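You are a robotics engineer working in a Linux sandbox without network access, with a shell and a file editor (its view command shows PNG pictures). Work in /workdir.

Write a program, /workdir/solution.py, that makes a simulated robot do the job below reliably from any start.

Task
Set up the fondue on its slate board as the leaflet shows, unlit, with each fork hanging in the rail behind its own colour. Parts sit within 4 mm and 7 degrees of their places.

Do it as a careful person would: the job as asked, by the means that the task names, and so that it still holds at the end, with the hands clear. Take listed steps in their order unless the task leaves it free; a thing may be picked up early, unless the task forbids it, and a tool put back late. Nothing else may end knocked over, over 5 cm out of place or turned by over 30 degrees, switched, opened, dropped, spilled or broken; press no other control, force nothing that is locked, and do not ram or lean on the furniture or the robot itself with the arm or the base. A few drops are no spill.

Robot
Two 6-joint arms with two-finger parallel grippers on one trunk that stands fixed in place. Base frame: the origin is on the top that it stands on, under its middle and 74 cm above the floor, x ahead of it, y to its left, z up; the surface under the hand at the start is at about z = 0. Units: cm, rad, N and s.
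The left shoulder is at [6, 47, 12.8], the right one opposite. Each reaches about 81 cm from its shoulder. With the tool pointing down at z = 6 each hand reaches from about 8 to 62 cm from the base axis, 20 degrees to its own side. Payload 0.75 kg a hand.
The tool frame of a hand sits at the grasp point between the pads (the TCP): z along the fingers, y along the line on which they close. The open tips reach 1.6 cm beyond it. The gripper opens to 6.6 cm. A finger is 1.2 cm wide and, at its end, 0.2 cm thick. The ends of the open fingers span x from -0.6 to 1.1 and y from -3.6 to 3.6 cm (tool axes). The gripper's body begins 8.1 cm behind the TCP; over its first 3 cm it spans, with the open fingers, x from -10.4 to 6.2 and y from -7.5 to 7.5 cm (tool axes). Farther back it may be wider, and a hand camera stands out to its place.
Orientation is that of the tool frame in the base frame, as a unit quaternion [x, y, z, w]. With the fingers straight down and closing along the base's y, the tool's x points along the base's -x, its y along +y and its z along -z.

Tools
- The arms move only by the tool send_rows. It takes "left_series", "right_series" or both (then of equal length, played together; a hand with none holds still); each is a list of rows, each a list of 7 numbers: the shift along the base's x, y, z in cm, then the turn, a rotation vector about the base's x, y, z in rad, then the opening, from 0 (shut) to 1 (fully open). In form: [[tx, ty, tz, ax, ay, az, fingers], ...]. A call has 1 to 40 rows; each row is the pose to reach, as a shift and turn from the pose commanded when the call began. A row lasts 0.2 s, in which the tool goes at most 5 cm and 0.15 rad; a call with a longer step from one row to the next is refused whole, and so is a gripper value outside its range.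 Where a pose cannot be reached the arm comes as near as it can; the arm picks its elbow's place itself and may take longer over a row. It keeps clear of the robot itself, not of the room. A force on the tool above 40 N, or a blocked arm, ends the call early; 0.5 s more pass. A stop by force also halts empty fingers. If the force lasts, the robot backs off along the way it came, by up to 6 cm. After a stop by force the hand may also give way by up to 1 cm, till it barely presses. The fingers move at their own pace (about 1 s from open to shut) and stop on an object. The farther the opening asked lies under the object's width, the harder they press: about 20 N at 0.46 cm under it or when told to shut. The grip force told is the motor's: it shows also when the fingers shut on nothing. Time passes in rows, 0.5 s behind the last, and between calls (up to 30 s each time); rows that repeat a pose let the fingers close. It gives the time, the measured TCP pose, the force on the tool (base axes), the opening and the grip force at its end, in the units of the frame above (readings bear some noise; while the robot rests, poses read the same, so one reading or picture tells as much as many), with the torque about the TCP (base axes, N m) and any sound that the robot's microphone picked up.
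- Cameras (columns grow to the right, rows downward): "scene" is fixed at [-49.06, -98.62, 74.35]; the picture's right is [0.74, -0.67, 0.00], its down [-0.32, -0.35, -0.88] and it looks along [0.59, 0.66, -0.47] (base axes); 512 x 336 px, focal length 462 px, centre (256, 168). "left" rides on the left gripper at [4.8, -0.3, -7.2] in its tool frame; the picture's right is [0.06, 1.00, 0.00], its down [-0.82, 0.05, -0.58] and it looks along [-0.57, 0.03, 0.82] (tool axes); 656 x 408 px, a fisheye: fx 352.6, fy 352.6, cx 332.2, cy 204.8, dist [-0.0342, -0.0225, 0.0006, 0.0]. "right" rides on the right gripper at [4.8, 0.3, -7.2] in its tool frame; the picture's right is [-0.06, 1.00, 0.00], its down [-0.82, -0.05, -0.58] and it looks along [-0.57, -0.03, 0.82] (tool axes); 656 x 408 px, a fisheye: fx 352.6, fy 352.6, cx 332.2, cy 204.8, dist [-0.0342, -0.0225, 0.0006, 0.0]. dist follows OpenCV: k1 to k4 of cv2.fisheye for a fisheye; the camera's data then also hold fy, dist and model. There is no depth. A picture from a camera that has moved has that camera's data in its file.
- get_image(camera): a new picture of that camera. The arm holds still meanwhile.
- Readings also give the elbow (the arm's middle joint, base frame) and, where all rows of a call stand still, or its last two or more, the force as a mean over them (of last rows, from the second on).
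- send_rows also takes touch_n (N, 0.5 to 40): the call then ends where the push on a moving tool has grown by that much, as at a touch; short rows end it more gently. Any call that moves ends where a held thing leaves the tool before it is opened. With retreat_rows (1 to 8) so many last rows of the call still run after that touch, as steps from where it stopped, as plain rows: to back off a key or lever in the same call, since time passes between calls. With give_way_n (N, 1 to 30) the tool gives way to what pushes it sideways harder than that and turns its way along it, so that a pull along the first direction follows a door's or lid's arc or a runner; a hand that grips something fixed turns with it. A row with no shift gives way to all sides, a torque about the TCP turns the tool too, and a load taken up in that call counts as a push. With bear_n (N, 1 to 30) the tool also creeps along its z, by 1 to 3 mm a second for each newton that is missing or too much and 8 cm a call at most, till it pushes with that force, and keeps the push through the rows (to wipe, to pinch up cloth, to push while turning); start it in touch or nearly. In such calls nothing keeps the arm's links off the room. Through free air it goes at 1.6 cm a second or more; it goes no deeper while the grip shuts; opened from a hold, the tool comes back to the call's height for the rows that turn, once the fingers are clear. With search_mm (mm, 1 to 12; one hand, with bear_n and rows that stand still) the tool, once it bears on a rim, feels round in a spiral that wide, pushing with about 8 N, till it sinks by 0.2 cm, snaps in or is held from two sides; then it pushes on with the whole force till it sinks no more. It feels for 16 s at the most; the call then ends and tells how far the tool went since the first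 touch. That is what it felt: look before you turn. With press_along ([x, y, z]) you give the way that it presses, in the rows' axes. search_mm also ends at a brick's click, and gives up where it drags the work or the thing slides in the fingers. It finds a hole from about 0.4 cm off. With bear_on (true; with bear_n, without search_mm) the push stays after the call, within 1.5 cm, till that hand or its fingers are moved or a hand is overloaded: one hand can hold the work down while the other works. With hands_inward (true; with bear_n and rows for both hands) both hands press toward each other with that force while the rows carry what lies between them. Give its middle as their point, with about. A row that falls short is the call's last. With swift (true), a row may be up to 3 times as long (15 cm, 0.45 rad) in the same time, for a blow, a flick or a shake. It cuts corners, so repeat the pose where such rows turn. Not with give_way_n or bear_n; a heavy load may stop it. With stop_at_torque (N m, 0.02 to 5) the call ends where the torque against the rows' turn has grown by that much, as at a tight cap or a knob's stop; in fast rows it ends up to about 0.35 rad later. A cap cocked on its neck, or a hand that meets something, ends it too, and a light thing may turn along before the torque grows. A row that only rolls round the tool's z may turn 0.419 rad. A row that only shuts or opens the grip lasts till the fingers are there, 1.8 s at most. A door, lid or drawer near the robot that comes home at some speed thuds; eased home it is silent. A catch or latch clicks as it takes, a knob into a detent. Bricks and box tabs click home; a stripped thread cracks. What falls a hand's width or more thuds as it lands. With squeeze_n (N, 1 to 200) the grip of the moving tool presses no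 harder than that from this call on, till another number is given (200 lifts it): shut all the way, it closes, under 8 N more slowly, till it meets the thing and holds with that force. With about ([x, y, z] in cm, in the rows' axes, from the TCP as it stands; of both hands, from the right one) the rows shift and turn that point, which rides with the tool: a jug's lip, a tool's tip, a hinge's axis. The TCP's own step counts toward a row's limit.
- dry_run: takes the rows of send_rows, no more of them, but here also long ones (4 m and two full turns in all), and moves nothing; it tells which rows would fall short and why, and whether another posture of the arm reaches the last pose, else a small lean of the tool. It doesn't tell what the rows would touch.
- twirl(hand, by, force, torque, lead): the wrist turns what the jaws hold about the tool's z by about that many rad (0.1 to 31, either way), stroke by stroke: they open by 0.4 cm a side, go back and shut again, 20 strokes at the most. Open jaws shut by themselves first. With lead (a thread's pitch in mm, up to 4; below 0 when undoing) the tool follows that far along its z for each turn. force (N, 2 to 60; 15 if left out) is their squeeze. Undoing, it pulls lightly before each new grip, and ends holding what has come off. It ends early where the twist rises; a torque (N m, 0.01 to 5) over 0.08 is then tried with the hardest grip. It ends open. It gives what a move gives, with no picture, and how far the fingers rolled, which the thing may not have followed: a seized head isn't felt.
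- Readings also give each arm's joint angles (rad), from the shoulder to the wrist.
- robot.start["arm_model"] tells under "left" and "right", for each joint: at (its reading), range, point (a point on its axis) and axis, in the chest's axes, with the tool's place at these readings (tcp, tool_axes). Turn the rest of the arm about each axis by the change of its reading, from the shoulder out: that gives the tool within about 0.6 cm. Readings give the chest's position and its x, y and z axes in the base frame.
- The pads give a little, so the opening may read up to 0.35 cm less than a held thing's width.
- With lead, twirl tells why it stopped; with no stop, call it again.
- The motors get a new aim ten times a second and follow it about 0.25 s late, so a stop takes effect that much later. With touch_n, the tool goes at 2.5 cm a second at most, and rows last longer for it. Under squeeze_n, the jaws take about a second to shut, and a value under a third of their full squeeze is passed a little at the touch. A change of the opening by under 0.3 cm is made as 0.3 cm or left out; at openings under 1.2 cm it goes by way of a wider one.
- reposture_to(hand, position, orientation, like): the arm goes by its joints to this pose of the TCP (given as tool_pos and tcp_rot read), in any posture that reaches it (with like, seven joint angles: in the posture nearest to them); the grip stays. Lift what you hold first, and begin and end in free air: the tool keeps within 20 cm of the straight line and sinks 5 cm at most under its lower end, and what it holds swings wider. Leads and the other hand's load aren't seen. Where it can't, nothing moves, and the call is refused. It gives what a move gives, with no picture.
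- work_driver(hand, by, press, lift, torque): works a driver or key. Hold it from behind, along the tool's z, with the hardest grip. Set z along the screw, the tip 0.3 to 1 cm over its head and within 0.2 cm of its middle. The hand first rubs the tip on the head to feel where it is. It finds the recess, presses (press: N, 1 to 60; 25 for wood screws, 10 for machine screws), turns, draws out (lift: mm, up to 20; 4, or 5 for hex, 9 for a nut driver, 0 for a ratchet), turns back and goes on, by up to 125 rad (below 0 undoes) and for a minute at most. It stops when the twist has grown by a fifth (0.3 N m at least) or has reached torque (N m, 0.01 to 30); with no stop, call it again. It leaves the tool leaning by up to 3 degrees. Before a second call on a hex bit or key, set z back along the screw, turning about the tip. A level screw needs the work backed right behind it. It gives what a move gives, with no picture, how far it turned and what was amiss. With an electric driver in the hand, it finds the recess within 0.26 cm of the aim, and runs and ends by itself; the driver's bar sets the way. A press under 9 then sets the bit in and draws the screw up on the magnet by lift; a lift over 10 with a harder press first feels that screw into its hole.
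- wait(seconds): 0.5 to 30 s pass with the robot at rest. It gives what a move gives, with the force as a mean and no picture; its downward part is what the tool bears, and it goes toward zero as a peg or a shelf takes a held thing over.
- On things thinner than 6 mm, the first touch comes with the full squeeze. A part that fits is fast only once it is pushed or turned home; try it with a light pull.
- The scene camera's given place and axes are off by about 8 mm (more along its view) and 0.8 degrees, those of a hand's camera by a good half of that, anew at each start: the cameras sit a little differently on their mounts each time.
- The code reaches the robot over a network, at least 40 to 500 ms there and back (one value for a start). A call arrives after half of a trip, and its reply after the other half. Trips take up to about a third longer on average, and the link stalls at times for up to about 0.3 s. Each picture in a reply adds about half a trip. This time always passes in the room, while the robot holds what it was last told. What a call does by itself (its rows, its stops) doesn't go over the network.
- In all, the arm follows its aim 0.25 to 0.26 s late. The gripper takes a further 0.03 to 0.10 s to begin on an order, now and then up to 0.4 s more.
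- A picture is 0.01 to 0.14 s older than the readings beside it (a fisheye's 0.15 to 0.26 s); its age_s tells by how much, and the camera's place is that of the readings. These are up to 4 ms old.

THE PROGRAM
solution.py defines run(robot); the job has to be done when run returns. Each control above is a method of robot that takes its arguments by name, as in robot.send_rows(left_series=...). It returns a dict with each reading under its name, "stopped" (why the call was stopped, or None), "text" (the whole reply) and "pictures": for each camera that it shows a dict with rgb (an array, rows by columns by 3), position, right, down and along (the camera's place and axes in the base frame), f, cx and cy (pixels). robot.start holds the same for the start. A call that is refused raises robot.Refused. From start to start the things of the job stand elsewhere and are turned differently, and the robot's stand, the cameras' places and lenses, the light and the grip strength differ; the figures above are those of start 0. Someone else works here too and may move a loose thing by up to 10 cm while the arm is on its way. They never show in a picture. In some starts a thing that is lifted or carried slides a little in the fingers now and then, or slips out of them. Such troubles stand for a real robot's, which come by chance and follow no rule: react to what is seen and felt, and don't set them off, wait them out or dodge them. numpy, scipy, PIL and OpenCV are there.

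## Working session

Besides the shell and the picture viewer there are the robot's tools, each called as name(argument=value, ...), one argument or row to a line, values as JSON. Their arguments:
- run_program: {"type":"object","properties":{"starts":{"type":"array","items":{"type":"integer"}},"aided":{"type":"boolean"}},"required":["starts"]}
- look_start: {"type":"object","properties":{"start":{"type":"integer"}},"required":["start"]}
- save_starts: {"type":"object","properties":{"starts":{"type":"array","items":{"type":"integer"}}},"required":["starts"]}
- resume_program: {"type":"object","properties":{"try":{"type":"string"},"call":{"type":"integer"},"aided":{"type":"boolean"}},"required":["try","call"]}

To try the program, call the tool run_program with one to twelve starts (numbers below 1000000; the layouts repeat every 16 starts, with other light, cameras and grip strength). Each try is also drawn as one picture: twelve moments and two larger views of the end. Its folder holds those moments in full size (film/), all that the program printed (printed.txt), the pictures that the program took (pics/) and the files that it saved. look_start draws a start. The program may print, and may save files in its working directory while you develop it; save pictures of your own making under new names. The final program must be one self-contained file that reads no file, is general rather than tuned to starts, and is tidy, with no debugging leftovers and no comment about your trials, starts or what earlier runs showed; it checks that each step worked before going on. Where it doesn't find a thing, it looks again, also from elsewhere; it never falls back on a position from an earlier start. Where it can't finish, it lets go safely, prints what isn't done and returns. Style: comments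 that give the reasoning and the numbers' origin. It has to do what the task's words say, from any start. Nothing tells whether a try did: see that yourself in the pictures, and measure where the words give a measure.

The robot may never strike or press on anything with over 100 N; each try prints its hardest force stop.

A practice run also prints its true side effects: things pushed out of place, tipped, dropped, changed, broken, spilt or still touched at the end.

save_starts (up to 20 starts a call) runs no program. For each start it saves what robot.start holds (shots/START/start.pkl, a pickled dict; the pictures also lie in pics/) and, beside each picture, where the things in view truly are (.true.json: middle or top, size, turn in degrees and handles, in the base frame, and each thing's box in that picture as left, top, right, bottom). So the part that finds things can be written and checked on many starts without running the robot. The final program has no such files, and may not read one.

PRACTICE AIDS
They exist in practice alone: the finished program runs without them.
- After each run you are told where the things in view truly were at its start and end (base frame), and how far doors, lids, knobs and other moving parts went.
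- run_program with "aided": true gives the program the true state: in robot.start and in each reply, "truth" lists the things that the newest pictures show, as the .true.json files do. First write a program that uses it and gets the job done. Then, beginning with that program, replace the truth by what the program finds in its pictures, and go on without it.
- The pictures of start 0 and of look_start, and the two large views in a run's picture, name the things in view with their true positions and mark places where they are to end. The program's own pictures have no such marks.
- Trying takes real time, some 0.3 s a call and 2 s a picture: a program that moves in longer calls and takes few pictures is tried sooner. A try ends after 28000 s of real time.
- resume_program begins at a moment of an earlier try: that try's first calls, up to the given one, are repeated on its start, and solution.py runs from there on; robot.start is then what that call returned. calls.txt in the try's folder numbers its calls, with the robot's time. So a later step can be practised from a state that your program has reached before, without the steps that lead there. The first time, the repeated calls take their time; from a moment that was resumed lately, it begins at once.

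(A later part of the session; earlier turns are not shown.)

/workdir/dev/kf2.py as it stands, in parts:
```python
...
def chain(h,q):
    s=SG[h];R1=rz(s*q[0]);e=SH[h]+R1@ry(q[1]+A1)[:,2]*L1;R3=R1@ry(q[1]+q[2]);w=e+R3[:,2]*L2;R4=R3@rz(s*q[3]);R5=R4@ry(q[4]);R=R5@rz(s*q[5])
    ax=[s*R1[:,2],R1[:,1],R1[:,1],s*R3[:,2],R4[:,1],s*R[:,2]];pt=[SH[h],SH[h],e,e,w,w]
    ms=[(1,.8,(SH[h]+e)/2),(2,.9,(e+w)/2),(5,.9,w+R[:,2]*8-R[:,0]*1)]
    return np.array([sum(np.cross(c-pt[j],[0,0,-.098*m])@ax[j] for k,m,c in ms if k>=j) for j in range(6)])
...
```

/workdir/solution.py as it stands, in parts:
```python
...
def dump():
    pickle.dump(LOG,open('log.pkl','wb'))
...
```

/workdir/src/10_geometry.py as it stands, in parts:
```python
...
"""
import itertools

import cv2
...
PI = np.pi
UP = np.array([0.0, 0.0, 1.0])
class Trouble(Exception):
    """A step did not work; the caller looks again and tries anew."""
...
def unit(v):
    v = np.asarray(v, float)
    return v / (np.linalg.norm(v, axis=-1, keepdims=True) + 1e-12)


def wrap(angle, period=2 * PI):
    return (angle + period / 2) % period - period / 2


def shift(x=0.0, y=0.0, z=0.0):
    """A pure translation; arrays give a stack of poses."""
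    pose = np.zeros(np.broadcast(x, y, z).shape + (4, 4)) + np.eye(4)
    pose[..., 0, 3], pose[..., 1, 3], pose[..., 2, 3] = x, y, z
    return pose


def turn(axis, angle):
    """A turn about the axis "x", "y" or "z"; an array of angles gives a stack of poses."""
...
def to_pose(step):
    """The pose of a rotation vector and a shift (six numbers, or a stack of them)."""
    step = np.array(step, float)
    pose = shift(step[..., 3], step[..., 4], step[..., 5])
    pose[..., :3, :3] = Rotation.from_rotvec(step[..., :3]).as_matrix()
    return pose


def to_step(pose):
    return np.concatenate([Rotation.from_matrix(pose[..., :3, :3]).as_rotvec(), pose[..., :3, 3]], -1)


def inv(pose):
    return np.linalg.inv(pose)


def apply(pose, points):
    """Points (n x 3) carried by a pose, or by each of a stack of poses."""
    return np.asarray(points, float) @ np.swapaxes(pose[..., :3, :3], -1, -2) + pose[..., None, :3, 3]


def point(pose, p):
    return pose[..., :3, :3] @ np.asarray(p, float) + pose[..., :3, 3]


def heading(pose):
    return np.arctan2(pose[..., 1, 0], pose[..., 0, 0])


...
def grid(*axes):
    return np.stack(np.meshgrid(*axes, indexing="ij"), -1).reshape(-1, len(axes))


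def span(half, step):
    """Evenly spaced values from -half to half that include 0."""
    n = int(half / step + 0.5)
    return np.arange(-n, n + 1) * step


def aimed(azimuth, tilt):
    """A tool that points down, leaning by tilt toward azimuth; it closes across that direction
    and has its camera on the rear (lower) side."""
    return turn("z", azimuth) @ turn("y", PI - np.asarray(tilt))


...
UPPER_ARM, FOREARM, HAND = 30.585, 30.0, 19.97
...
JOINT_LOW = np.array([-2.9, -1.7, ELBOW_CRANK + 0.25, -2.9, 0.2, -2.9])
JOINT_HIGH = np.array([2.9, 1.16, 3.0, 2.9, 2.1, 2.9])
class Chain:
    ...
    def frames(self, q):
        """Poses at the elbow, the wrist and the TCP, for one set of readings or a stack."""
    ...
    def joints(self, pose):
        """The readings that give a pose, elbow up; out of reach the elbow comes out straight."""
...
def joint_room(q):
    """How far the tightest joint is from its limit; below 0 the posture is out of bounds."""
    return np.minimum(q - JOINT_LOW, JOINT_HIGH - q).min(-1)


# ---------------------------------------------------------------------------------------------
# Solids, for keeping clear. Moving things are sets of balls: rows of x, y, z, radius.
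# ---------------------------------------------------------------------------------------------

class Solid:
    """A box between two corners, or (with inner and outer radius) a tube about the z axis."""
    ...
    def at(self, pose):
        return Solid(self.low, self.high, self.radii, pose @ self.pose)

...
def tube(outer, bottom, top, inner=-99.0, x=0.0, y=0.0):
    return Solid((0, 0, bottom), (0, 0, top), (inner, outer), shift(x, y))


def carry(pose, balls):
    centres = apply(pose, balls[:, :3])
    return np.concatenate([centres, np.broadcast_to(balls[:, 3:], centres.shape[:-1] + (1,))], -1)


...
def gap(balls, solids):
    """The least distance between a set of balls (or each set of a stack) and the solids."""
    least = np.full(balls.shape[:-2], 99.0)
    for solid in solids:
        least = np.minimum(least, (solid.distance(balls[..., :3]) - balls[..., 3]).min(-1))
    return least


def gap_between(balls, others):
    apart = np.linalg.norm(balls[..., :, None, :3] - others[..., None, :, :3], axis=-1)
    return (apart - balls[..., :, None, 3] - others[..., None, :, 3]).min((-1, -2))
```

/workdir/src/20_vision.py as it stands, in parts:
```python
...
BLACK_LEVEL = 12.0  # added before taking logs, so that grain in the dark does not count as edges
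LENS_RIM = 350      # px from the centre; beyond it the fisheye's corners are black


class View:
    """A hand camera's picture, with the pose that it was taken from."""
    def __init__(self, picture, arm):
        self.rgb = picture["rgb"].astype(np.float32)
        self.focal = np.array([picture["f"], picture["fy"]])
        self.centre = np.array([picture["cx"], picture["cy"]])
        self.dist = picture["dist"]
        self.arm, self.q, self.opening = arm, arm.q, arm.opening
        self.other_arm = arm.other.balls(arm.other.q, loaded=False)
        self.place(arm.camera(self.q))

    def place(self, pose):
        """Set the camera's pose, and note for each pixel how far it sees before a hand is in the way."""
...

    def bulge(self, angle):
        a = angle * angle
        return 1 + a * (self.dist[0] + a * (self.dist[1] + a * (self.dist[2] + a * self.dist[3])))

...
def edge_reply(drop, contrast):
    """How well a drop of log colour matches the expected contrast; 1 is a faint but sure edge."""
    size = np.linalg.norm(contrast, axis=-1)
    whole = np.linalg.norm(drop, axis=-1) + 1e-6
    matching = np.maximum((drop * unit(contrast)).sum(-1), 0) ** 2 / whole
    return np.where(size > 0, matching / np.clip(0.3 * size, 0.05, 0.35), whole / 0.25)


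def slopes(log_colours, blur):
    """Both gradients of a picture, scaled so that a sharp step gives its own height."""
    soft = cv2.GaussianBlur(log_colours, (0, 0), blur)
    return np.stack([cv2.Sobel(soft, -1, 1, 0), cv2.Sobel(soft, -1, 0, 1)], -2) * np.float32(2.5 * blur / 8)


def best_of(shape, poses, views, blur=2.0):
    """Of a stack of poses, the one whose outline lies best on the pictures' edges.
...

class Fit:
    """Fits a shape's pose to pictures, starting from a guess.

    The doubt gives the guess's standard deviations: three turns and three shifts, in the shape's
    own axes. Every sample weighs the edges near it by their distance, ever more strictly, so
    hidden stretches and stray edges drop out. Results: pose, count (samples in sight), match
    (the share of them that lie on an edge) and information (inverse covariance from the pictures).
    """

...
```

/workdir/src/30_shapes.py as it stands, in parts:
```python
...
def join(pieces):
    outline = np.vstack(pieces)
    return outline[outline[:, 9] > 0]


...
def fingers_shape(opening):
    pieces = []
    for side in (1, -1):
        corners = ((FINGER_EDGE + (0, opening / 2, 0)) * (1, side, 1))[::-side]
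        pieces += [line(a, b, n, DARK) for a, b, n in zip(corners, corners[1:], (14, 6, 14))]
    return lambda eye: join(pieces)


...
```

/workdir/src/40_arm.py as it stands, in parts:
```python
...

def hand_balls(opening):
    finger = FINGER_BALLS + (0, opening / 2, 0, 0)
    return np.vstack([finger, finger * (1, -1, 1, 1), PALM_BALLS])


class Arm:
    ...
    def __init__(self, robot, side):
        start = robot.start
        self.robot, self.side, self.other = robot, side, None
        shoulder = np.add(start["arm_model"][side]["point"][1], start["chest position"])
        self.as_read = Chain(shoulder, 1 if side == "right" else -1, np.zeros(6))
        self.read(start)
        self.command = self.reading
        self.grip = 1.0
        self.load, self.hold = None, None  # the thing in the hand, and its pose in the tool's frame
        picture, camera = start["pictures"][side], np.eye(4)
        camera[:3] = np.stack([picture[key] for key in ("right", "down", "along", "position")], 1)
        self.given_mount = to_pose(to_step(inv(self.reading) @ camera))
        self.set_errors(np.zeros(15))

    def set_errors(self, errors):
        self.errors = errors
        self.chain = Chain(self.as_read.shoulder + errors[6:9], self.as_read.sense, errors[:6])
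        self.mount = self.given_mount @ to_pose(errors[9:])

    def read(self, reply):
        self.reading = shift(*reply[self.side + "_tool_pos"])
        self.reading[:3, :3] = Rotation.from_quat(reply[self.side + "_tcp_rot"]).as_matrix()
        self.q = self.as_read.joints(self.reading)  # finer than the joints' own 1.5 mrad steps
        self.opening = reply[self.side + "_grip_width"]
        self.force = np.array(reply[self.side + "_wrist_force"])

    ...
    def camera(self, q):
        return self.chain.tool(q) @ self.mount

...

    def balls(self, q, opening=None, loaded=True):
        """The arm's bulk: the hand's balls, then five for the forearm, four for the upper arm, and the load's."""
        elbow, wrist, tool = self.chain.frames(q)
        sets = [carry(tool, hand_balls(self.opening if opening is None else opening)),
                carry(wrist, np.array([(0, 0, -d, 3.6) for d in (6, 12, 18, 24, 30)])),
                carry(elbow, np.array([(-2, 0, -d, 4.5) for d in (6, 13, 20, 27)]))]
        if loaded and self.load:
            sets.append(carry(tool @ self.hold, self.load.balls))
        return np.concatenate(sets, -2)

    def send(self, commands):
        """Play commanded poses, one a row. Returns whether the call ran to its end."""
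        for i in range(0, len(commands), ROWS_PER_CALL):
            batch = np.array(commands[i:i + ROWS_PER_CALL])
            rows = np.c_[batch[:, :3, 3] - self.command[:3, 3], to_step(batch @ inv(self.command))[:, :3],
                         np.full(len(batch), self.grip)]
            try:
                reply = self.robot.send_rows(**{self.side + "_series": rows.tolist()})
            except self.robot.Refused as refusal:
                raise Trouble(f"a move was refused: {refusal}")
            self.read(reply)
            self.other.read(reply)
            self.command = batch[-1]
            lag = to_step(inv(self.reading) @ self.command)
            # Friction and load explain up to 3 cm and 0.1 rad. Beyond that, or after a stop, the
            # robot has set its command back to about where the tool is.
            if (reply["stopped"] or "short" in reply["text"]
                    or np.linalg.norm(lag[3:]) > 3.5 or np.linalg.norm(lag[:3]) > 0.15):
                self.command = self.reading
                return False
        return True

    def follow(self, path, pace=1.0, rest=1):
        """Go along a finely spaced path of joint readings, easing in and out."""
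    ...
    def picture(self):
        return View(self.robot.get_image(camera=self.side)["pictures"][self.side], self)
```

```bash
cd /workdir && cat > src/35_things.py <<'E'
class Thing:
    def __init__(self, name, shape, solids):
        self.name, self.shape, self.solids, self.pose = name, shape, solids, None

LEAFLET_SOLIDS = [Solid((-21, 0, -1), (21, 20, 29.8), pose=turn("x", -0.47))]

def the_things():
    return [Thing("burner holder", None, [tube(2.95, 0, 2.2)]), Thing("fuel tin", None, [tube(2.6, 0, 3.2)]),
            Thing("flame regulator", None, [tube(5.6, 0, 1.7)]), Thing("pot stand", None, [tube(5.9, 0, 7)]),
            Thing("fondue pot", None, [tube(8.8, 0, 7.1)]), Thing("splash guard", None, [tube(6.6, 0, 2.2)]),
            Thing("fork rest", None, [Solid((-12.2,-10,0),(12.2,8,2.4))])]


E
cat > src/50_bench.py <<'E'
# ---------------------------------------------------------------------------------------------
# The bench: what stands where, and how a hand gets about without touching it
# ---------------------------------------------------------------------------------------------

TABLE = Solid((-200, -200, -9), (200, 200, 0))
ROBOT_SOLIDS = [tube(5.0, 0, 90), tube(9.0, 0, 8, x=6, y=47), tube(9.0, 0, 8, x=6, y=-47)]  # trunk and arm bases
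TRAVEL_MARGIN = 3.0  # on the move the tool trails and sags by up to 2 cm
DETOURS = ((0, 0), (5, 0), (10, 0), (16, 4), (3, 10), (12, 12), (22, 12))  # up, and back toward the shoulder


class Bench:
    def __init__(self, robot):
        self.arms = left, right = Arm(robot, "left"), Arm(robot, "right")
        left.other, right.other = right, left
        self.board = Thing("board", board_shape, BOARD_SOLIDS)
        self.leaflet = Thing("leaflet", None, LEAFLET_SOLIDS)
        self.parts = the_things()

    def solids(self, without=()):
        things = [t for t in [self.board, self.leaflet, *self.parts] if t.pose is not None and t not in without]
        return [TABLE, *ROBOT_SOLIDS] + [solid.at(t.pose) for t in things for solid in t.solids]

    def clearance(self, arm, q):
        """The free space round an arm and its load, for each of a stack of postures."""
        balls, upper = arm.balls(q), arm.upper_balls(q)
        other = np.vstack([arm.other.balls(arm.other.q), arm.other.upper_balls(arm.other.q)])
        return np.minimum.reduce([gap(balls, self.solids([arm.load])),
                                  gap_between(np.concatenate([balls, upper], -2), other),
                                  gap_between(balls[..., FOREARM_BALLS:, :], upper)])

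    def backed_off(self, arm, q, up, back):
        tool = arm.chain.tool(q)
        bearing = arm.bearing(point(tool, (0, 0, -HAND)))
        there = shift(-back * np.cos(bearing), -back * np.sin(bearing), up) @ tool
        return np.clip(arm.chain.joints(there), JOINT_LOW, JOINT_HIGH)

    def path_through(self, arm, stops):
        """Joint readings through the stops, about 1.5 cm apart."""
        legs = [np.linspace(a, b, 2 + int(effort(a, b) / 1.5))[1:] for a, b in zip(stops, stops[1:])]
        path = np.vstack([stops[0], *legs])
        if arm.load and arm.load.keep_level:
            tools = arm.chain.tool(path)
            wanted = np.einsum("nij,nj->ni", tools[:, :3, :3], unit(np.linspace(*tools[[0, -1], 2, :3], len(path))))
            wrists = tools @ shift(z=-HAND)
            for _ in range(2):
                righting = Rotation.from_rotvec(np.cross(wanted, UP))
                wrists[:, :3, :3], wanted = righting.as_matrix() @ wrists[:, :3, :3], righting.apply(wanted)
            level = arm.chain.joints(wrists @ shift(z=HAND))
            path = np.clip(path + wrap(level - path), np.minimum(JOINT_LOW, path), np.maximum(JOINT_HIGH, path))
        return path

    def route(self, arm, goal):
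        """The shortest way, straight or by backed-off postures, that keeps the margin.
        Near its ends a way only has to gain room steadily."""
        ends = [[self.backed_off(arm, q, *detour) for detour in DETOURS] for q in (arm.q, goal)]
        ways = [(arm.q, a, b, goal) for a, b in itertools.product(*ends)]
        ways += [(arm.q, a, arm.parked, b, goal) for a, b in itertools.product(ends[0][::2], ends[1][::2])]
        best, best_lack = None, TRAVEL_MARGIN / 2
        for stops in sorted(ways, key=lambda s: sum(map(effort, s, s[1:]))):
            path = self.path_through(arm, stops)
            room = self.clearance(arm, path)
            gone = np.r_[0, np.cumsum(effort(path[:-1], path[1:]))]
            need = np.minimum(np.minimum(room[0] + 0.15 * gone, room[-1] + 0.15 * (gone[-1] - gone)), TRAVEL_MARGIN)
            lack = ((need - room) * TRAVEL_MARGIN / np.maximum(need, 1.0)).max()
            if lack < 0.4:
                return path
            if lack < best_lack:
                best, best_lack = path, lack
        return best

    def travel(self, arm, goal):
        path = self.route(arm, goal)
        if path is None:
            raise Trouble(f"the {arm.side} arm finds no free way")
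        if not arm.follow(path, pace=0.7 if arm.load else 1.0):
            raise Trouble(f"the {arm.side} arm was stopped on its way")

    def park(self, arm):
        if effort(arm.q, arm.parked) > 8:
            self.travel(arm, arm.parked)

    def viewpoints(self, arm, target, distances, elevations, offs, rolls=(0.0,), margin=TRAVEL_MARGIN):
        """Free postures from which the camera looks at a point. The offs are the angles between
        the sight line and the tool's z: the picture spans 0.03 to 1.2 rad, and from 0.45 rad on
        the fingers hide its sides."""
        azimuth, distance, elevation, off, roll = grid(np.arange(-PI, PI, PI / 12), distances, elevations, offs, rolls).T
        q = arm.chain.joints(shift(*target) @ aimed(azimuth, PI / 2 - elevation) @ turn("z", roll)
                             @ shift(z=-distance) @ turn("y", off) @ shift(*-arm.mount[:3, 3]))
        q = q[joint_room(q) > 0]
        return q[self.clearance(arm, q) > margin]


E
cat > src/60_calibration.py <<'E'
# ---------------------------------------------------------------------------------------------
# Calibration on the board
# ---------------------------------------------------------------------------------------------

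BOARD_VIEWS = 7  # for each arm; with them its 15 errors are known well enough for about 2 mm


def weighted(fit):
    """A matrix that turns a fitted pose's error into standard deviations. No fit counts as better
    than 0.1 degrees and 0.3 mm, which is as well as the arm's model holds."""
    covariance = inv(fit.information + 1e-3 * np.eye(6)) + np.diag([0.0017] * 3 + [0.03] * 3) ** 2
    return np.linalg.cholesky(inv(covariance)).T


class Calibration:
    """Finds the arms' errors and the board's place that best explain all sightings of the board.
    The fingers' place in the pictures ties each camera to its tool."""

    def __init__(self, bench):
        self.bench = bench
        self.sightings = {arm: [] for arm in bench.arms}
        self.views = {arm: [] for arm in bench.arms}
        self.fingers = {}

    def add(self, view, doubt):
        """Look for the board within that angle of where it should appear."""
        turns = grid(span(doubt, 0.011), span(doubt, 0.011), span(doubt, 0.04))
        poses = view.pose @ to_pose(np.c_[turns, 0 * turns]) @ inv(view.pose) @ self.bench.board.pose
        fit = Fit(board_shape, best_of(board_shape, poses, [view]), [view], (0.1, 0.1, 0.1, 3, 3, 3))
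        if fit.count < 100 or fit.match < 0.6:
            return False
        self.sightings[view.arm].append((view.q, inv(fit.pose) @ view.pose, weighted(fit)))
        self.views[view.arm].append(view)
        return True

    def add_fingers(self, arm):
        rgb = np.mean([view.rgb for view in self.views[arm]], 0)
        view = self.views[arm][-1].of_tool(rgb)
        shape = fingers_shape(view.opening)
        guess = best_of(shape, shift(*grid(span(1.2, 0.1), span(1.2, 0.1), span(1.2, 0.3)).T), [view])
        self.fingers[arm] = inv(view.pose) @ Fit(shape, guess, [view], (1e-4,) * 3 + (0.5,) * 3).pose

    def misfit(self, values):
        board = shift(*values[:2]) @ turn("z", values[2])
        self.bench.board.pose, rows = board, []
        for arm, errors in zip(self.bench.arms, values[3:].reshape(2, -1)):
            arm.set_errors(errors)
            rows.append(errors / Arm.ERROR_SIZES)
            if self.sightings[arm]:
                q, camera_on_board, weights = (np.array(column) for column in zip(*self.sightings[arm]))
                rows.append(np.einsum("nij,nj->ni", weights, to_step(camera_on_board @ inv(arm.camera(q)) @ board)).ravel())
            if arm in self.fingers:
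                rows.append((arm.mount @ self.fingers[arm])[:3, 3] / 0.02)
        return np.concatenate(rows)

    def solve(self):
        """Returns the root mean square of what stays unexplained, in standard deviations."""
        board = self.bench.board.pose
        values = np.concatenate([board[:2, 3], [heading(board)], *(arm.errors for arm in self.bench.arms)])
        result = least_squares(self.misfit, values, x_scale=np.r_[1, 1, 0.05, Arm.ERROR_SIZES, Arm.ERROR_SIZES], ftol=1e-4)
        result = least_squares(self.misfit, result.x, x_scale="jac", loss="soft_l1", f_scale=2.0, ftol=1e-4)
        return np.sqrt(np.mean(self.misfit(result.x) ** 2))

    def tour(self, arm):
        """Look at the board from postures that differ from each other as much as possible."""
        bench, visited = self.bench, [arm.q]
        for _ in range(2 * BOARD_VIEWS):
            known = len(self.sightings[arm])
            if known > BOARD_VIEWS:
                self.add_fingers(arm)
                return self.solve()
            q = bench.viewpoints(arm, point(bench.board.pose, (0, 2, 5)), (25, 32), np.radians([35, 50, 65, 80]),
                                 (0.35, 0.65), (-0.7, 0.0, 0.7), margin=6.0 if known < 3 else 4.0)
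            q = q[point(inv(bench.board.pose) @ arm.camera(q), (0, 0, 0))[:, 1] < 16]  # not from far behind the rail
            if not len(q):
                break
            apart = np.linalg.norm((q[:, None] - np.array(visited)) * (1.5, 2, 1.5, 1, 1.5, 0.5), axis=-1).min(1)
            visited.append(q[np.argmax(apart)])
            bench.travel(arm, visited[-1])
            if self.add(arm.picture(), 0.16 if known < 3 else 0.05):
                self.solve()
        raise Trouble(f"the {arm.side} camera did not see the board often enough")


E
python3 - <<'E'
import re
p='/workdir/src/40_arm.py'; s=open(p).read()
old=s[s.index('    def balls(self, q'):s.index('    def send(self')]
new='''    def balls(self, q, opening=None, loaded=True):
        """The bulk of forearm, hand and load."""
        _, wrist, tool = self.chain.frames(q)
        sets = [carry(wrist, np.array([(0, 0, -6.0 * (i + 1), 3.6) for i in range(FOREARM_BALLS)])),
                carry(tool, hand_balls(self.opening if opening is None else opening))]
        if loaded and self.load:
            sets.append(carry(tool @ self.hold, self.load.balls))
        return np.concatenate(sets, -2)

    def upper_balls(self, q):
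        return carry(self.chain.frames(q)[0], np.array([(-2, 0, -d, 4.5) for d in (6, 13, 20, 27)]))

'''
s=s.replace(old,new)
s=s.replace('''

def hand_balls(opening):''','''FOREARM_BALLS = 5


def hand_balls(opening):''')
s=s.replace('''        self.set_errors(np.zeros(15))
''','''        self.set_errors(np.zeros(15))
        self.parked = self.as_read.joints(shift(*shoulder + (20, 0, 17)) @ aimed(0.0, 0.0))  # high, at its own side
''')
open(p,'w').write(s)
p='/workdir/src/10_geometry.py'; s=open(p).read()
s=s.replace('''    return np.minimum(q - JOINT_LOW, JOINT_HIGH - q).min(-1)
''','''    return np.minimum(q - JOINT_LOW, JOINT_HIGH - q).min(-1)


def effort(a, b):
    """About how far the hand moves between two postures: each joint's turn times its usual lever."""
    return np.linalg.norm((a - b) * (50, 50, 40, 20, 20, 12), axis=-1)
''')
s=s.replace("import itertools\n","import copy\nimport itertools\n")
open(p,'w').write(s)
p='/workdir/src/20_vision.py'; s=open(p).read()
s=s.replace("self.other_arm = arm.other.balls(arm.other.q, loaded=False)","self.other_arm = np.vstack([arm.other.balls(arm.other.q, loaded=False), arm.other.upper_balls(arm.other.q)])")
s=s.replace('''    def bulge(self, angle):''','''    def of_tool(self, rgb):
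        """The same camera in the tool's frame, with its own fingers in sight."""
        view = copy.copy(self)
        view.rgb = rgb
        view.place(self.arm.mount)
        view.free[:] = 999.0
        return view

    def bulge(self, angle):''')
s=s.replace('''class Fit:''','''def spot(shape, level, lying, view, headings, count=3, cell=0.25):
    """Likely poses of a shape anywhere in a picture, given how it lies (its pose at the origin).

    The picture is laid flat at the height of the shape's top edges. These edges are then slid over
    it in every heading, which takes one shifted sum for each sample."""
    outline = shape(point(inv(lying), (0.01, 0.01, 500)))
    places, along = apply(lying, outline[:, :3]), outline[:, 3:6] @ lying[:3, :3].T
    chosen = np.flatnonzero((abs(places[:, 2] - level) < 0.65) & (abs(along[:, 2]) < 0.5))
    chosen = chosen[::1 + len(chosen) // 80]
    half = min(1.6 * (view.eye[2] - level), 55.0)  # farther out the view is too flat
    xs, ys = (np.arange(max(low, c - half), min(high, c + half), cell) for c, (low, high) in zip(view.eye, WORK_AREA))
    if min(len(xs), len(ys)) < 20:
        return []
    colours, seen = view.colours(grid(xs, ys, [level]).reshape(len(xs), len(ys), 3))
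    field = slopes(colours, 1.0)
    seen = cv2.erode(seen.astype(np.uint8), np.ones((5, 5))) > 0
    pad, replies = int(np.hypot(*places[chosen, :2].T).max() / cell) + 2, {}
    best, best_heading = np.zeros(seen.shape, np.float32), np.zeros(seen.shape)
    for angle in headings:
        total = np.zeros_like(best)
        for i, (u, v, _) in zip(chosen, np.rint(apply(turn("z", angle), places[chosen]) / cell).astype(int) + pad):
            way = int(np.rint((angle + np.arctan2(along[i, 1], along[i, 0])) * 8 / PI)) % 16
            key = (way, *outline[i, 6:9])
            if key not in replies:
                drop = field[..., 0, :] * np.float32(np.cos(way * PI / 8)) - field[..., 1, :] * np.float32(np.sin(way * PI / 8))
                reply = np.tanh(edge_reply(drop, outline[i, 6:9].astype(np.float32)) / 2)
                reply *= (drop ** 2).sum(-1) / ((field ** 2).sum((-1, -2)) + 1e-6)  # only edges that run this way
                replies[key] = np.pad(np.where(seen, reply, 0.1).astype(np.float32), pad)
            total += replies[key][u:u + len(xs), v:v + len(ys)]
        best_heading[total > best] = angle
        best = np.maximum(best, total)
    peaks = np.argwhere((best == cv2.dilate(best, np.ones((13, 13)))) & (best > 0.2 * len(chosen)))
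    peaks = sorted(map(tuple, peaks), key=lambda p: -best[p])[:count]
    return [shift(xs[i], ys[j]) @ turn("z", best_heading[i, j]) @ lying for i, j in peaks]


class Fit:''')
s=s.replace('''LENS_RIM = 350      # px from the centre; beyond it the fisheye's corners are black
''','''LENS_RIM = 350      # px from the centre; beyond it the fisheye's corners are black
WORK_AREA = ((-4, 82), (-72, 72))  # x and y of the table as far as the arms reach
''')
open(p,'w').write(s)
E
cat > dev/t_spot.py <<'E'
import sys,glob,pickle,time,json
exec(''.join(open(f).read() for f in sorted(glob.glob('src/*.py'))))
class R: pass
for s in range(16):
    r=R(); r.start=pickle.load(open(f'shots/{s}/start.pkl','rb'))
    b=Bench(r)
    T=[t for c in('scene','left','right') for t in json.load(open(f'shots/{s}/pics/000_{c}.true.json'))['things'] if t['name']=='fondue board'][0]
    for a in b.arms:
        v=View(r.start['pictures'][a.side],a); t=time.time()
        P=spot(rail_shape,RAIL_TOP,np.eye(4),v,np.arange(0,2*PI,PI/60))
        t1=time.time()-t
        out=[]
        for p in P:
            f=Fit(rail_shape,p,[v],(.1,.1,.1,3,3,3)); out.append((np.round(f.pose[:3,3],1).tolist(),round(np.degrees(heading(f.pose))),f.count,round(f.match,2)))
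        print(s,a.side,T['centre'][:2],T['yaw'],round(t1,2),out[:2])
E
OMP_NUM_THREADS=1 python3 dev/t_spot.py
```

```text
0 left [41.3, 3.6] -89.0 1.67 [([41.9, 1.9, 1.1], -88, 159, np.float64(0.95)), ([41.7, 5.9, 0.9], -87, 179, np.float64(0.55))]
0 right [41.3, 3.6] -89.0 1.96 [([52.3, -19.1, 0.4], 90, 114, np.float64(0.18)), ([33.3, -15.3, -0.7], -53, 142, np.float64(0.21))]
1 left [42.3, -3.1] -92.0 1.73 [([40.9, -6.1, 0.2], -101, 91, np.float64(0.89)), ([41.6, -2.0, 0.2], -99, 119, np.float64(0.58))]
1 right [42.3, -3.1] -92.0 1.37 [([57.0, -34.0, 1.3], 82, 87, np.float64(0.15)), ([58.2, -24.6, 1.3], 82, 89, np.float64(0.17))]
2 left [48.4, -1.3] -2.0 1.27 [([49.3, -0.1, 0.9], 2, 157, np.float64(0.95)), ([45.3, -0.1, 0.7], 2, 157, np.float64(0.63))]
2 right [48.4, -1.3] -2.0 1.74 [([19.9, -25.0, 1.6], -69, 104, np.float64(0.27)), ([22.6, -32.7, -0.4], -69, 147, np.float64(0.2))]
3 left [36.2, 0.8] -95.0 1.78 [([37.4, 0.8, -0.2], -97, 86, np.float64(0.92)), ([37.8, 5.0, -0.2], -96, 114, np.float64(0.51))]
3 right [36.2, 0.8] -95.0 1.27 [([44.2, -13.2, -0.1], 97, 137, np.float64(0.23)), ([45.7, -15.6, -0.8], -174, 161, np.float64(0.21))]
4 left [41.5, -10.5] -91.0 1.43 [([42.5, -10.1, -0.2], -93, 93, np.float64(0.87)), ([22.4, 5.9, -1.0], -96, 160, np.float64(0.17))]
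4 right [41.5, -10.5] -91.0 1.46 [([25.9, -40.8, -1.2], -79, 144, np.float64(0.23)), ([24.6, -37.5, -0.2], -81, 142, np.float64(0.25))]
5 left [35.5, 5.5] -89.0 1.37 [([35.7, 6.6, -0.2], -88, 85, np.float64(0.92)), ([35.4, 10.7, 0.1], -87, 113, np.float64(0.46))]
5 right [35.5, 5.5] -89.0 1.94 [([20.2, -10.1, -0.2], -90, 161, np.float64(0.24)), ([20.1, -14.0, 0.2], -88, 161, np.float64(0.21))]
6 left [39.9, -3.5] -91.0 1.43 [([40.0, -2.8, -0.1], -93, 86, np.float64(0.86)), ([40.2, 1.2, -0.0], -93, 114, np.float64(0.47))]
6 right [39.9, -3.5] -91.0 2.33 [([54.0, -25.2, -0.3], 98, 110, np.float64(0.16)), ([46.7, -33.1, -0.4], -32, 180, np.float64(0.24))]
7 left [37.5, 6.2] -90.0 1.42 [([36.3, 8.6, -1.0], -86, 121, np.float64(0.9)), ([36.1, 12.6, -0.9], -86, 132, np.float64(0.58))]
7 right [37.5, 6.2] -90.0 1.47 [([26.2, -14.1, -0.6], -84, 167, np.float64(0.21)), ([26.1, -24.5, 0.4], -78, 141, np.float64(0.21))]
8 left [51.8, 0.7] -9.0 1.45 [([43.0, 2.0, -0.8], -12, 180, np.float64(0.26))]
8 right [51.8, 0.7] -9.0 1.52 [([44.3, -36.8, 0.2], 49, 134, np.float64(0.2)), ([50.2, -20.6, -0.6], 166, 133, np.float64(0.21))]
9 left [41.9, 5.3] -91.0 1.46 [([42.6, 7.5, -0.0], -92, 134, np.float64(0.77)), ([42.8, 11.5, 0.1], -92, 158, np.float64(0.47))]
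9 right [41.9, 5.3] -91.0 1.42 [([38.5, -1.5, 0.7], 180, 118, np.float64(0.19)), ([42.9, -2.3, 0.6], 179, 119, np.float64(0.16))]
10 left [41.9, -3.4] -91.0 1.4 [([42.2, -3.5, -0.6], -90, 151, np.float64(0.92)), ([42.1, 0.5, -0.6], -89, 177, np.float64(0.56))]
10 right [41.9, -3.4] -91.0 2.58 [([41.7, -6.7, -0.8], -90, 79, np.float64(0.96)), ([24.8, -26.1, -0.6], -121, 185, np.float64(0.32))]
11 left [37.2, 2.0] -92.0 1.39 [([36.0, 1.8, 0.9], -90, 86, np.float64(0.92)), ([35.6, 10.0, 1.1], -89, 114, np.float64(0.44))]
11 right [37.2, 2.0] -92.0 1.41 [([53.5, -25.3, -0.1], 86, 88, np.float64(0.18)), ([51.9, -15.7, -0.0], 97, 85, np.float64(0.18))]
12 left [36.9, -9.4] -91.0 2.4 [([59.6, 67.8, 1.5], -160, 106, np.float64(0.11)), ([56.5, 66.5, 1.0], -162, 103, np.float64(0.17))]
12 right [36.9, -9.4] -91.0 2.35 [([57.4, -40.2, 0.5], 77, 112, np.float64(0.14)), ([55.8, -44.5, -0.3], 81, 115, np.float64(0.17))]
13 left [46.8, -1.2] -174.0 1.46 [([38.3, 13.8, 0.3], 96, 148, np.float64(0.18)), ([20.0, 19.8, 0.7], -38, 81, np.float64(0.22))]
13 right [46.8, -1.2] -174.0 1.27 [([44.1, 0.4, 1.2], -171, 27, np.float64(0.96)), ([41.3, -12.2, -0.0], 105, 135, np.float64(0.13))]
14 left [41.4, -1.5] -94.0 1.43 [([41.0, 0.1, -0.1], -92, 143, np.float64(0.88)), ([41.0, 4.1, 0.1], -92, 171, np.float64(0.52))]
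14 right [41.4, -1.5] -94.0 0.95 []
15 left [44.0, 4.1] 177.0 0.96 [([43.1, 7.2, 0.3], -176, 86, np.float64(0.36)), ([44.5, 5.6, -0.6], -179, 64, np.float64(1.0))]
15 right [44.0, 4.1] 177.0 1.37 [([43.6, 5.0, 1.0], 178, 40, np.float64(1.0)), ([25.3, -18.2, 0.0], -93, 185, np.float64(0.21))]
```

```bash
cd /workdir && python3 - <<'E'
p='/workdir/src/50_bench.py'; s=open(p).read()
s=s.replace('''        self.parts = the_things()
''','''        self.parts = the_things()
        # Until the table has been surveyed: the rail's height everywhere, and a leaflet anywhere beyond x = 42.
        self.unexplored = [Solid((-9, -99, 0), (99, 99, RAIL_TOP)),
                           Solid((0, -99, 0), (40, 99, 30), pose=shift(x=42) @ turn("y", 0.47))]
''')
s=s.replace("return [TABLE, *ROBOT_SOLIDS] +","return [TABLE, *ROBOT_SOLIDS, *self.unexplored] +")
open(p,'w').write(s)
E
cat > src/65_eyes.py <<'E'
# ---------------------------------------------------------------------------------------------
# Finding things
# ---------------------------------------------------------------------------------------------

# High views for the left arm (the right one mirrors them): the TCP's x, y, z and the tool's azimuth.
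# The camera looks outward from under the hand, so together they cover the table from the shoulders on.
BOARD_LOOKOUTS = ((30, 10, 30, -0.2), (36, 26, 32, -0.9), (20, 10, 32, 0.0), (34, 40, 33, 0.0))
TABLE_LOOKOUTS = ((17, 13, 31, -1.2), (12, 31, 31, -1.3), (29, 29, 34, -0.7), (36, 44, 34, -0.3), (19, 37, 31, -0.6), (21, 48, 31, 0.1))


class Eyes:
    def __init__(self, bench):
        self.bench = bench

    def look_out(self, arm, lookout):
        x, y, z, azimuth = np.multiply(lookout, (1, -arm.chain.sense, 1, -arm.chain.sense))
        self.bench.park(arm.other)
        self.bench.travel(arm, np.clip(arm.chain.joints(shift(x, y, z) @ aimed(azimuth, 0.0)), JOINT_LOW, JOINT_HIGH))
        return arm.picture()

    def find_board(self):
        """The rail's row of colours is unlike anything else on the table."""
        for lookout, arm in itertools.product(BOARD_LOOKOUTS, self.bench.arms):
            view = self.look_out(arm, lookout)
            for guess in spot(rail_shape, RAIL_TOP, np.eye(4), view, np.arange(0, 2 * PI, 0.05)):
                fit = Fit(rail_shape, guess, [view], (0.1, 0.1, 0.1, 3, 3, 3))
                if fit.count > 110 and fit.match > 0.7:
                    self.bench.board.pose = shift(*point(fit.pose, (0, 0, 6))[:2]) @ turn("z", heading(fit.pose))
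                    return view
        raise Trouble("the board is nowhere in sight")

    def calibrate(self):
        calibration = Calibration(self.bench)
        view = self.find_board()
        if calibration.add(view, 0.16):
            calibration.solve()
        for arm in (view.arm, view.arm.other):
            self.bench.park(arm.other)
            unexplained = calibration.tour(arm)
        if unexplained > 2.5:
            raise Trouble("the pictures of the board do not agree")


E
cat > dev/harness.py <<'E'

# ======================= development harness (never part of the final file) =======================
import pickle as _pickle, time as _time, traceback as _traceback
_LOG = dict(calls=[], views=[], notes=[])
_STATE = dict(truth=None, t=0.0, tag='')
def _strip(reply):
    r = dict(reply)
    r['pictures'] = {c: {k: v for k, v in p.items() if k != 'rgb'} for c, p in (reply.get('pictures') or {}).items()}
    return r
class _Recorder:
    def __init__(s, robot):
        s._r, s.start, s.Refused = robot, robot.start, robot.Refused
        _LOG['start'] = _strip(robot.start); _STATE['truth'] = robot.start.get('truth')
    def __getattr__(s, name):
        def call(**kw):
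            try:
                reply = getattr(s._r, name)(**kw)
            except s.Refused as e:
                _LOG['calls'].append((name, kw, str(e))); raise
            _LOG['calls'].append((name, kw, _strip(reply)))
            if reply.get('truth'): _STATE['truth'] = reply['truth']
            _STATE['t'] = reply.get('t', _STATE['t'])
            if name == 'send_rows' and (reply['stopped'] or 'short' in reply['text']): note('STOP', reply['stopped'], reply['text'][:300].replace('\n', ' | '))
            return reply
        return call
def note(*a):
    line = f"[{len(_LOG['calls'])} v{len(_LOG['views'])-1} {_STATE['t']:.0f}s] " + ' '.join(str(np.round(x, 3).tolist() if isinstance(x, (np.ndarray, float, np.floating)) else x) for x in a)
    _LOG['notes'].append(line)
    if _STATE.get('echo'): print(line)
_picture = Arm.picture
def _logged_picture(arm):
    v = _picture(arm); v.index = len(_LOG['views'])
    _LOG['views'].append(dict(call=len(_LOG['calls']), side=arm.side, tag=_STATE['tag'], q={a.side: a.q for a in (arm, arm.other)},
                              opening={a.side: a.opening for a in (arm, arm.other)}, errors={a.side: a.errors.copy() for a in (arm, arm.other)}))
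    return v
Arm.picture = _logged_picture
_solve = Calibration.solve
def _logged_solve(self):
    r = _solve(self); b = self.bench.board.pose
    n = [len(s) for s in self.sightings.values()]
    if min(n) > BOARD_VIEWS and len(self.fingers) == 2 or r > 1.5:
        note('calib', n, r, b[:2, 3], np.degrees(heading(b)), *[a.errors for a in self.bench.arms])
    _LOG['errors'] = {a.side: a.errors.copy() for a in self.bench.arms}; _LOG['board'] = b
    return r
Calibration.solve = _logged_solve
_add = Calibration.add
def _logged_add(self, view, doubt):
    r = _add(self, view, doubt)
    if not r: note('calib view rejected')
    return r
Calibration.add = _logged_add
#HOOKS
_run = run
def run(robot):
    t0 = _time.process_time()
    try:
        _run(_Recorder(robot))
    except Exception:
        note(_traceback.format_exc()); print(_traceback.format_exc()[-900:])
    finally:
        note('cpu', _time.process_time() - t0)
        if not _STATE.get('echo'):
            _pickle.dump(_LOG, open('log.pkl', 'wb')); open('notes.txt', 'w').write('\n'.join(_LOG['notes']) + '\n')
E
cat > dev/collect.py <<'E'
def run(robot):
    bench = Bench(robot); eyes = Eyes(bench); seen = {}
    def take():
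        for t in _STATE['truth']: seen[t['name']] = t
    take()
    eyes.calibrate()
    _STATE['tag'] = 'survey'
    for arm in bench.arms[::-1]:
        for lookout in TABLE_LOOKOUTS:
            eyes.look_out(arm, lookout); take()
    def update():
        take()
        for p in bench.parts:
            t = seen[p.name]; p.pose = shift(*t['centre'][:2]) @ turn('z', np.radians(t['yaw']))
        t = seen['leaflet']; bench.leaflet.pose = shift(*t['centre'][:2]) @ turn('z', np.radians(t['yaw'])) @ shift(y=-9.65)
    update(); bench.unexplored = []
    rng = np.random.default_rng(int(robot.start['left_tool_pos'][0] * 100))
    for p in bench.parts:
        _STATE['tag'] = p.name
        size = seen[p.name]['size']; d = 15 if size[1] < 7 else 20
        for el in (85, 55, 25):
            arm = bench.arms[int(p.pose[1, 3] < 0)]
            bench.park(arm.other)
            q = bench.viewpoints(arm, point(p.pose, (0, 0, size[2] / 2)), (d, d + 2), np.radians([el]), (0.4, 0.55) if el > 30 else (0.6, 0.8), margin=2.5)
            if not len(q): note('no view', p.name, el); continue
            try:
                bench.travel(arm, q[np.argsort(effort(q, arm.q))[rng.integers(0, max(1, len(q) // 2))]]); arm.picture(); update()
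            except Trouble as e: note(e)
E
cat > dev/build.sh <<'E'
#!/bin/bash
# usage: build.sh final | dev [extra files]
cd /workdir
if [ "$1" = final ]; then cat src/*.py > solution.py; else shift; cat src/*.py "$@" > solution.py; sed '/^#HOOKS/r dev/hooks.py' dev/harness.py >> solution.py; fi
python3 -m py_compile solution.py && wc -l solution.py
E
chmod +x dev/build.sh; touch dev/hooks.py; dev/build.sh dev dev/collect.py
cat > dev/t_look.py <<'E'
import sys,glob,pickle,time,json
exec(''.join(open(f).read() for f in sorted(glob.glob('src/*.py'))))
np.set_printoptions(precision=2,suppress=True)
class R: pass
for s in range(16):
    r=R(); r.start=pickle.load(open(f'shots/{s}/start.pkl','rb'))
    b=Bench(r); out=[]
    for a in b.arms[::-1]:
        t=time.time(); p=b.route(a,a.parked); out.append((None if p is None else len(p),round(time.time()-t,2))); a.q=a.parked
    print(s,out)
a=b.arms[0]; print(a.parked, b.clearance(a,a.parked[None]))
for x,y,z,az in BOARD_LOOKOUTS+TABLE_LOOKOUTS:
    q=a.chain.joints(shift(x,y,z)@aimed(az,0.)); print(q,joint_room(q),b.clearance(a,q[None]))
E
OMP_NUM_THREADS=1 python3 dev/t_look.py
```

```text
1074 solution.py
0 [(41, 0.02), (60, 0.02)]
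1 [(33, 0.01), (60, 0.02)]
2 [(41, 0.01), (69, 0.02)]
3 [(38, 0.01), (56, 0.02)]
4 [(16, 0.01), (67, 0.02)]
5 [(54, 0.01), (43, 0.01)]
6 [(33, 0.02), (59, 0.02)]
7 [(43, 0.02), (46, 0.02)]
8 [(29, 0.01), (67, 0.01)]
9 [(44, 0.01), (49, 0.01)]
10 [(41, 0.01), (69, 0.01)]
11 [(39, 0.01), (50, 0.01)]
12 [(19, 0.0), (23, 0.01)]
13 [(36, 0.01), (56, 0.01)]
14 [(37, 0.01), (62, 0.01)]
15 [(44, 0.01), (51, 0.01)]
[-0.   -0.49  1.8  -0.    1.83 -0.  ] [15.62]
[ 1.    0.37  0.82 -0.    1.96  0.8 ] 0.1421178202968616 [15.83]
[ 0.61  0.08  1.16  0.    1.9  -0.29] 0.1989167329496775 [16.17]
[ 1.21  0.19  1.01 -0.    1.94  1.21] 0.15769926154692904 [11.33]
[ 0.25 -0.18  1.43 -0.    1.9   0.25] 0.2035369804880922 [18.83]
[ 1.26  0.03  1.25 -0.    1.85  0.06] 0.24555555655190986 [8.8]
[ 1.21 -0.57  1.81  0.    1.9  -0.09] 0.19834699078661178 [16.8]
[ 0.66 -0.16  1.37  0.    1.93 -0.04] 0.16746578412047697 [19.48]
[ 0.1  -0.13  1.33  0.    1.93 -0.2 ] 0.1656462389826232 [18.93]
[ 0.66 -0.59  1.83 -0.    1.91  0.06] 0.18959209833147272 [16.56]
[-0.07 -0.64  1.85 -0.    1.93  0.03] 0.17076980290718335 [16.09]
```

run_program(
  starts=[0,8,13,9],
  aided=true,
)

```text
start 0: the program ran to its end; ended at 189 s after 108 calls; force stops 0; side effects: none; picture: runs/008_start0/film.png
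truly, at the start (base frame, cm): fondue board middle [41.3, 3.6, 6.3], turned -89.0 degrees; burner holder middle [13.3, 4.3, 1.1], turned -38.0 degrees; fuel tin middle [25.7, 3.4, 1.6], turned 113.0 degrees; flame regulator middle [22.5, -9.7, 0.9], turned -116.0 degrees; pot stand middle [36.6, 27.4, 3.5], turned -95.0 degrees; fondue pot middle [54.8, 33.8, 3.6], turned -109.0 degrees; splash guard middle [27.8, 49.7, 1.1], turned 148.0 degrees; fondue fork middle [34.3, -33.7, 1.8], turned -89.0 degrees; fondue fork middle [34.0, -21.1, 1.8], turned -89.0 degrees; fondue fork middle [34.5, -42.1, 1.8], turned -89.0 degrees; fondue fork middle [34.1, -25.3, 1.8], turned -89.0 degrees; fondue fork middle [34.4, -37.9, 1.8], turned -89.0 degrees; fondue fork middle [34.2, -29.5, 1.8], turned -89.0 degrees; fork rest middle [35.6, -31.5, 0.8], turned -89.0 degrees
truly, at the end (base frame, cm): fondue board middle [41.3, 3.6, 6.3], turned -89.0 degrees; burner holder middle [13.3, 4.3, 1.1], turned -38.0 degrees; fuel tin middle [25.7, 3.4, 1.6], turned 113.0 degrees; flame regulator middle [22.5, -9.7, 0.9], turned -116.0 degrees; pot stand middle [36.6, 27.4, 3.5], turned -95.0 degrees; fondue pot middle [54.8, 33.8, 3.6], turned -109.0 degrees; splash guard middle [27.8, 49.7, 1.1], turned 148.0 degrees; fondue fork middle [34.3, -33.7, 1.8], turned -89.0 degrees; fondue fork middle [34.0, -21.1, 1.8], turned -89.0 degrees; fondue fork middle [34.5, -42.1, 1.8], turned -89.0 degrees; fondue fork middle [34.1, -25.3, 1.8], turned -89.0 degrees; fondue fork middle [34.4, -37.9, 1.8], turned -89.0 degrees; fondue fork middle [34.2, -29.5, 1.8], turned -89.0 degrees; fork rest middle [35.6, -31.5, 0.8], turned -89.0 degrees

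start 8: the program ran to its end; ended at 209 s after 107 calls; force stops 0; side effects: none; picture: runs/008_start8/film.png
truly, at the start (base frame, cm): fondue board middle [51.8, 0.7, 6.3], turned -9.0 degrees; burner holder middle [35.0, 22.3, 1.1], turned -3.0 degrees; fuel tin middle [21.2, -4.1, 1.6], turned 64.0 degrees; flame regulator middle [21.0, -25.6, 0.9], turned -82.0 degrees; pot stand middle [22.5, 20.0, 3.5], turned -115.0 degrees; fondue pot middle [54.9, 28.3, 3.6], turned -71.0 degrees; splash guard middle [28.5, 42.6, 1.1], turned 41.0 degrees; fondue fork middle [34.7, -38.7, 1.8], turned -96.0 degrees; fondue fork middle [36.1, -26.2, 1.8], turned -96.0 degrees; fondue fork middle [33.8, -47.0, 1.8], turned -96.0 degrees; fondue fork middle [35.6, -30.3, 1.8], turned -96.0 degrees; fondue fork middle [34.2, -42.9, 1.8], turned -96.0 degrees; fondue fork middle [35.2, -34.5, 1.8], turned -96.0 degrees; fork rest middle [36.2, -36.7, 0.8], turned -96.0 degrees; leaflet middle [58.7, -36.3, 13.3], turned -98.0 degrees
truly, at the end (base frame, cm): fondue board middle [51.8, 0.7, 6.3], turned -9.0 degrees; burner holder middle [35.0, 22.3, 1.1], turned -3.0 degrees; fuel tin middle [21.2, -4.1, 1.6], turned 64.0 degrees; flame regulator middle [21.0, -25.6, 0.9], turned -82.0 degrees; pot stand middle [22.5, 20.0, 3.5], turned -115.0 degrees; fondue pot middle [54.9, 28.3, 3.6], turned -71.0 degrees; splash guard middle [28.5, 42.6, 1.1], turned 41.0 degrees; fondue fork middle [34.7, -38.7, 1.8], turned -96.0 degrees; fondue fork middle [36.1, -26.2, 1.8], turned -96.0 degrees; fondue fork middle [33.8, -47.0, 1.8], turned -96.0 degrees; fondue fork middle [35.6, -30.3, 1.8], turned -96.0 degrees; fondue fork middle [34.2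, -42.9, 1.8], turned -96.0 degrees; fondue fork middle [35.2, -34.5, 1.8], turned -96.0 degrees; fork rest middle [36.2, -36.7, 0.8], turned -96.0 degrees; leaflet middle [58.7, -36.3, 13.3], turned -98.0 degrees

start 13: the program ran to its end; ended at 247 s after 114 calls; force stops 0; side effects: none; picture: runs/008_start13/film.png
truly, at the start (base frame, cm): fondue board middle [46.8, -1.2, 6.3], turned -174.0 degrees; burner holder middle [25.0, -3.7, 1.1], turned -98.0 degrees; fuel tin middle [21.1, 18.6, 1.6], turned 103.0 degrees; flame regulator middle [14.2, 3.0, 0.9], turned -110.0 degrees; pot stand middle [33.9, 21.9, 3.5], turned 119.0 degrees; fondue pot middle [52.9, 22.9, 3.6], turned -65.0 degrees; splash guard middle [28.2, 39.9, 1.1], turned 103.0 degrees; fondue fork middle [26.5, -33.0, 1.8], turned -85.0 degrees; fondue fork middle [25.3, -20.4, 1.8], turned -85.0 degrees; fondue fork middle [27.3, -41.3, 1.8], turned -85.0 degrees; fondue fork middle [25.7, -24.6, 1.8], turned -85.0 degrees; fondue fork middle [26.9, -37.2, 1.8], turned -85.0 degrees; fondue fork middle [26.1, -28.8, 1.8], turned -85.0 degrees; fork rest middle [27.6, -30.8, 0.8], turned -85.0 degrees; leaflet middle [57.3, -40.1, 13.3], turned -90.0 degrees
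truly, at the end (base frame, cm): fondue board middle [46.8, -1.2, 6.3], turned -174.0 degrees; burner holder middle [25.0, -3.7, 1.1], turned -98.0 degrees; fuel tin middle [21.1, 18.6, 1.6], turned 103.0 degrees; flame regulator middle [14.2, 3.0, 0.9], turned -110.0 degrees; pot stand middle [33.9, 21.9, 3.5], turned 119.0 degrees; fondue pot middle [52.9, 22.9, 3.6], turned -65.0 degrees; splash guard middle [28.2, 39.9, 1.1], turned 103.0 degrees; fondue fork middle [26.5, -33.0, 1.8], turned -85.0 degrees; fondue fork middle [25.3, -20.4, 1.8], turned -85.0 degrees; fondue fork middle [27.3, -41.3, 1.8], turned -85.0 degrees; fondue fork middle [25.7, -24.6, 1.8], turned -85.0 degrees; fondue fork middle [26.9, -37.2, 1.8], turned -85.0 degrees; fondue fork middle [26.1, -28.8, 1.8], turned -85.0 degrees; fork rest middle [27.6, -30.8, 0.8], turned -85.0 degrees; leaflet middle [57.3, -40.1, 13.3], turned -90.0 degrees

start 9: the program ran to its end; ended at 223 s after 110 calls; force stops 0; side effects: none; picture: runs/008_start9/film.png
truly, at the start (base frame, cm): fondue board middle [41.9, 5.3, 6.3], turned -91.0 degrees; burner holder middle [17.3, 12.9, 1.1], turned 148.0 degrees; fuel tin middle [14.7, 28.7, 1.6], turned -1.0 degrees; flame regulator middle [23.1, 1.3, 0.9], turned 139.0 degrees; pot stand middle [26.8, 28.0, 3.5], turned -86.0 degrees; fondue pot middle [66.1, 22.1, 3.6], turned 28.0 degrees; splash guard middle [38.6, 54.1, 1.1], turned -180.0 degrees; fondue fork middle [25.2, -27.2, 1.8], turned -112.0 degrees; fondue fork middle [30.0, -15.6, 1.8], turned -112.0 degrees; fondue fork middle [22.0, -35.0, 1.8], turned -112.0 degrees; fondue fork middle [28.4, -19.5, 1.8], turned -112.0 degrees; fondue fork middle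 [23.6, -31.1, 1.8], turned -112.0 degrees; fondue fork middle [26.8, -23.4, 1.8], turned -112.0 degrees; fork rest middle [27.2, -25.8, 0.8], turned -112.0 degrees; leaflet middle [67.1, -21.0, 13.3], turned -81.0 degrees
truly, at the end (base frame, cm): fondue board middle [41.9, 5.3, 6.3], turned -91.0 degrees; burner holder middle [17.3, 12.9, 1.1], turned 148.0 degrees; fuel tin middle [14.7, 28.7, 1.6], turned -1.0 degrees; flame regulator middle [23.1, 1.3, 0.9], turned 139.0 degrees; pot stand middle [26.8, 28.0, 3.5], turned -86.0 degrees; fondue pot middle [66.1, 22.1, 3.6], turned 28.0 degrees; splash guard middle [38.6, 54.1, 1.1], turned -180.0 degrees; fondue fork middle [25.2, -27.2, 1.8], turned -112.0 degrees; fondue fork middle [30.0, -15.6, 1.8], turned -112.0 degrees; fondue fork middle [22.0, -35.0, 1.8], turned -112.0 degrees; fondue fork middle [28.4, -19.5, 1.8], turned -112.0 degrees; fondue fork middle [23.6, -31.1, 1.8], turned -112.0 degrees; fondue fork middle [26.8, -23.4, 1.8], turned -112.0 degrees; fork rest middle [27.2, -25.8, 0.8], turned -112.0 degrees; leaflet middle [67.1, -21.0, 13.3], turned -81.0 degrees
```

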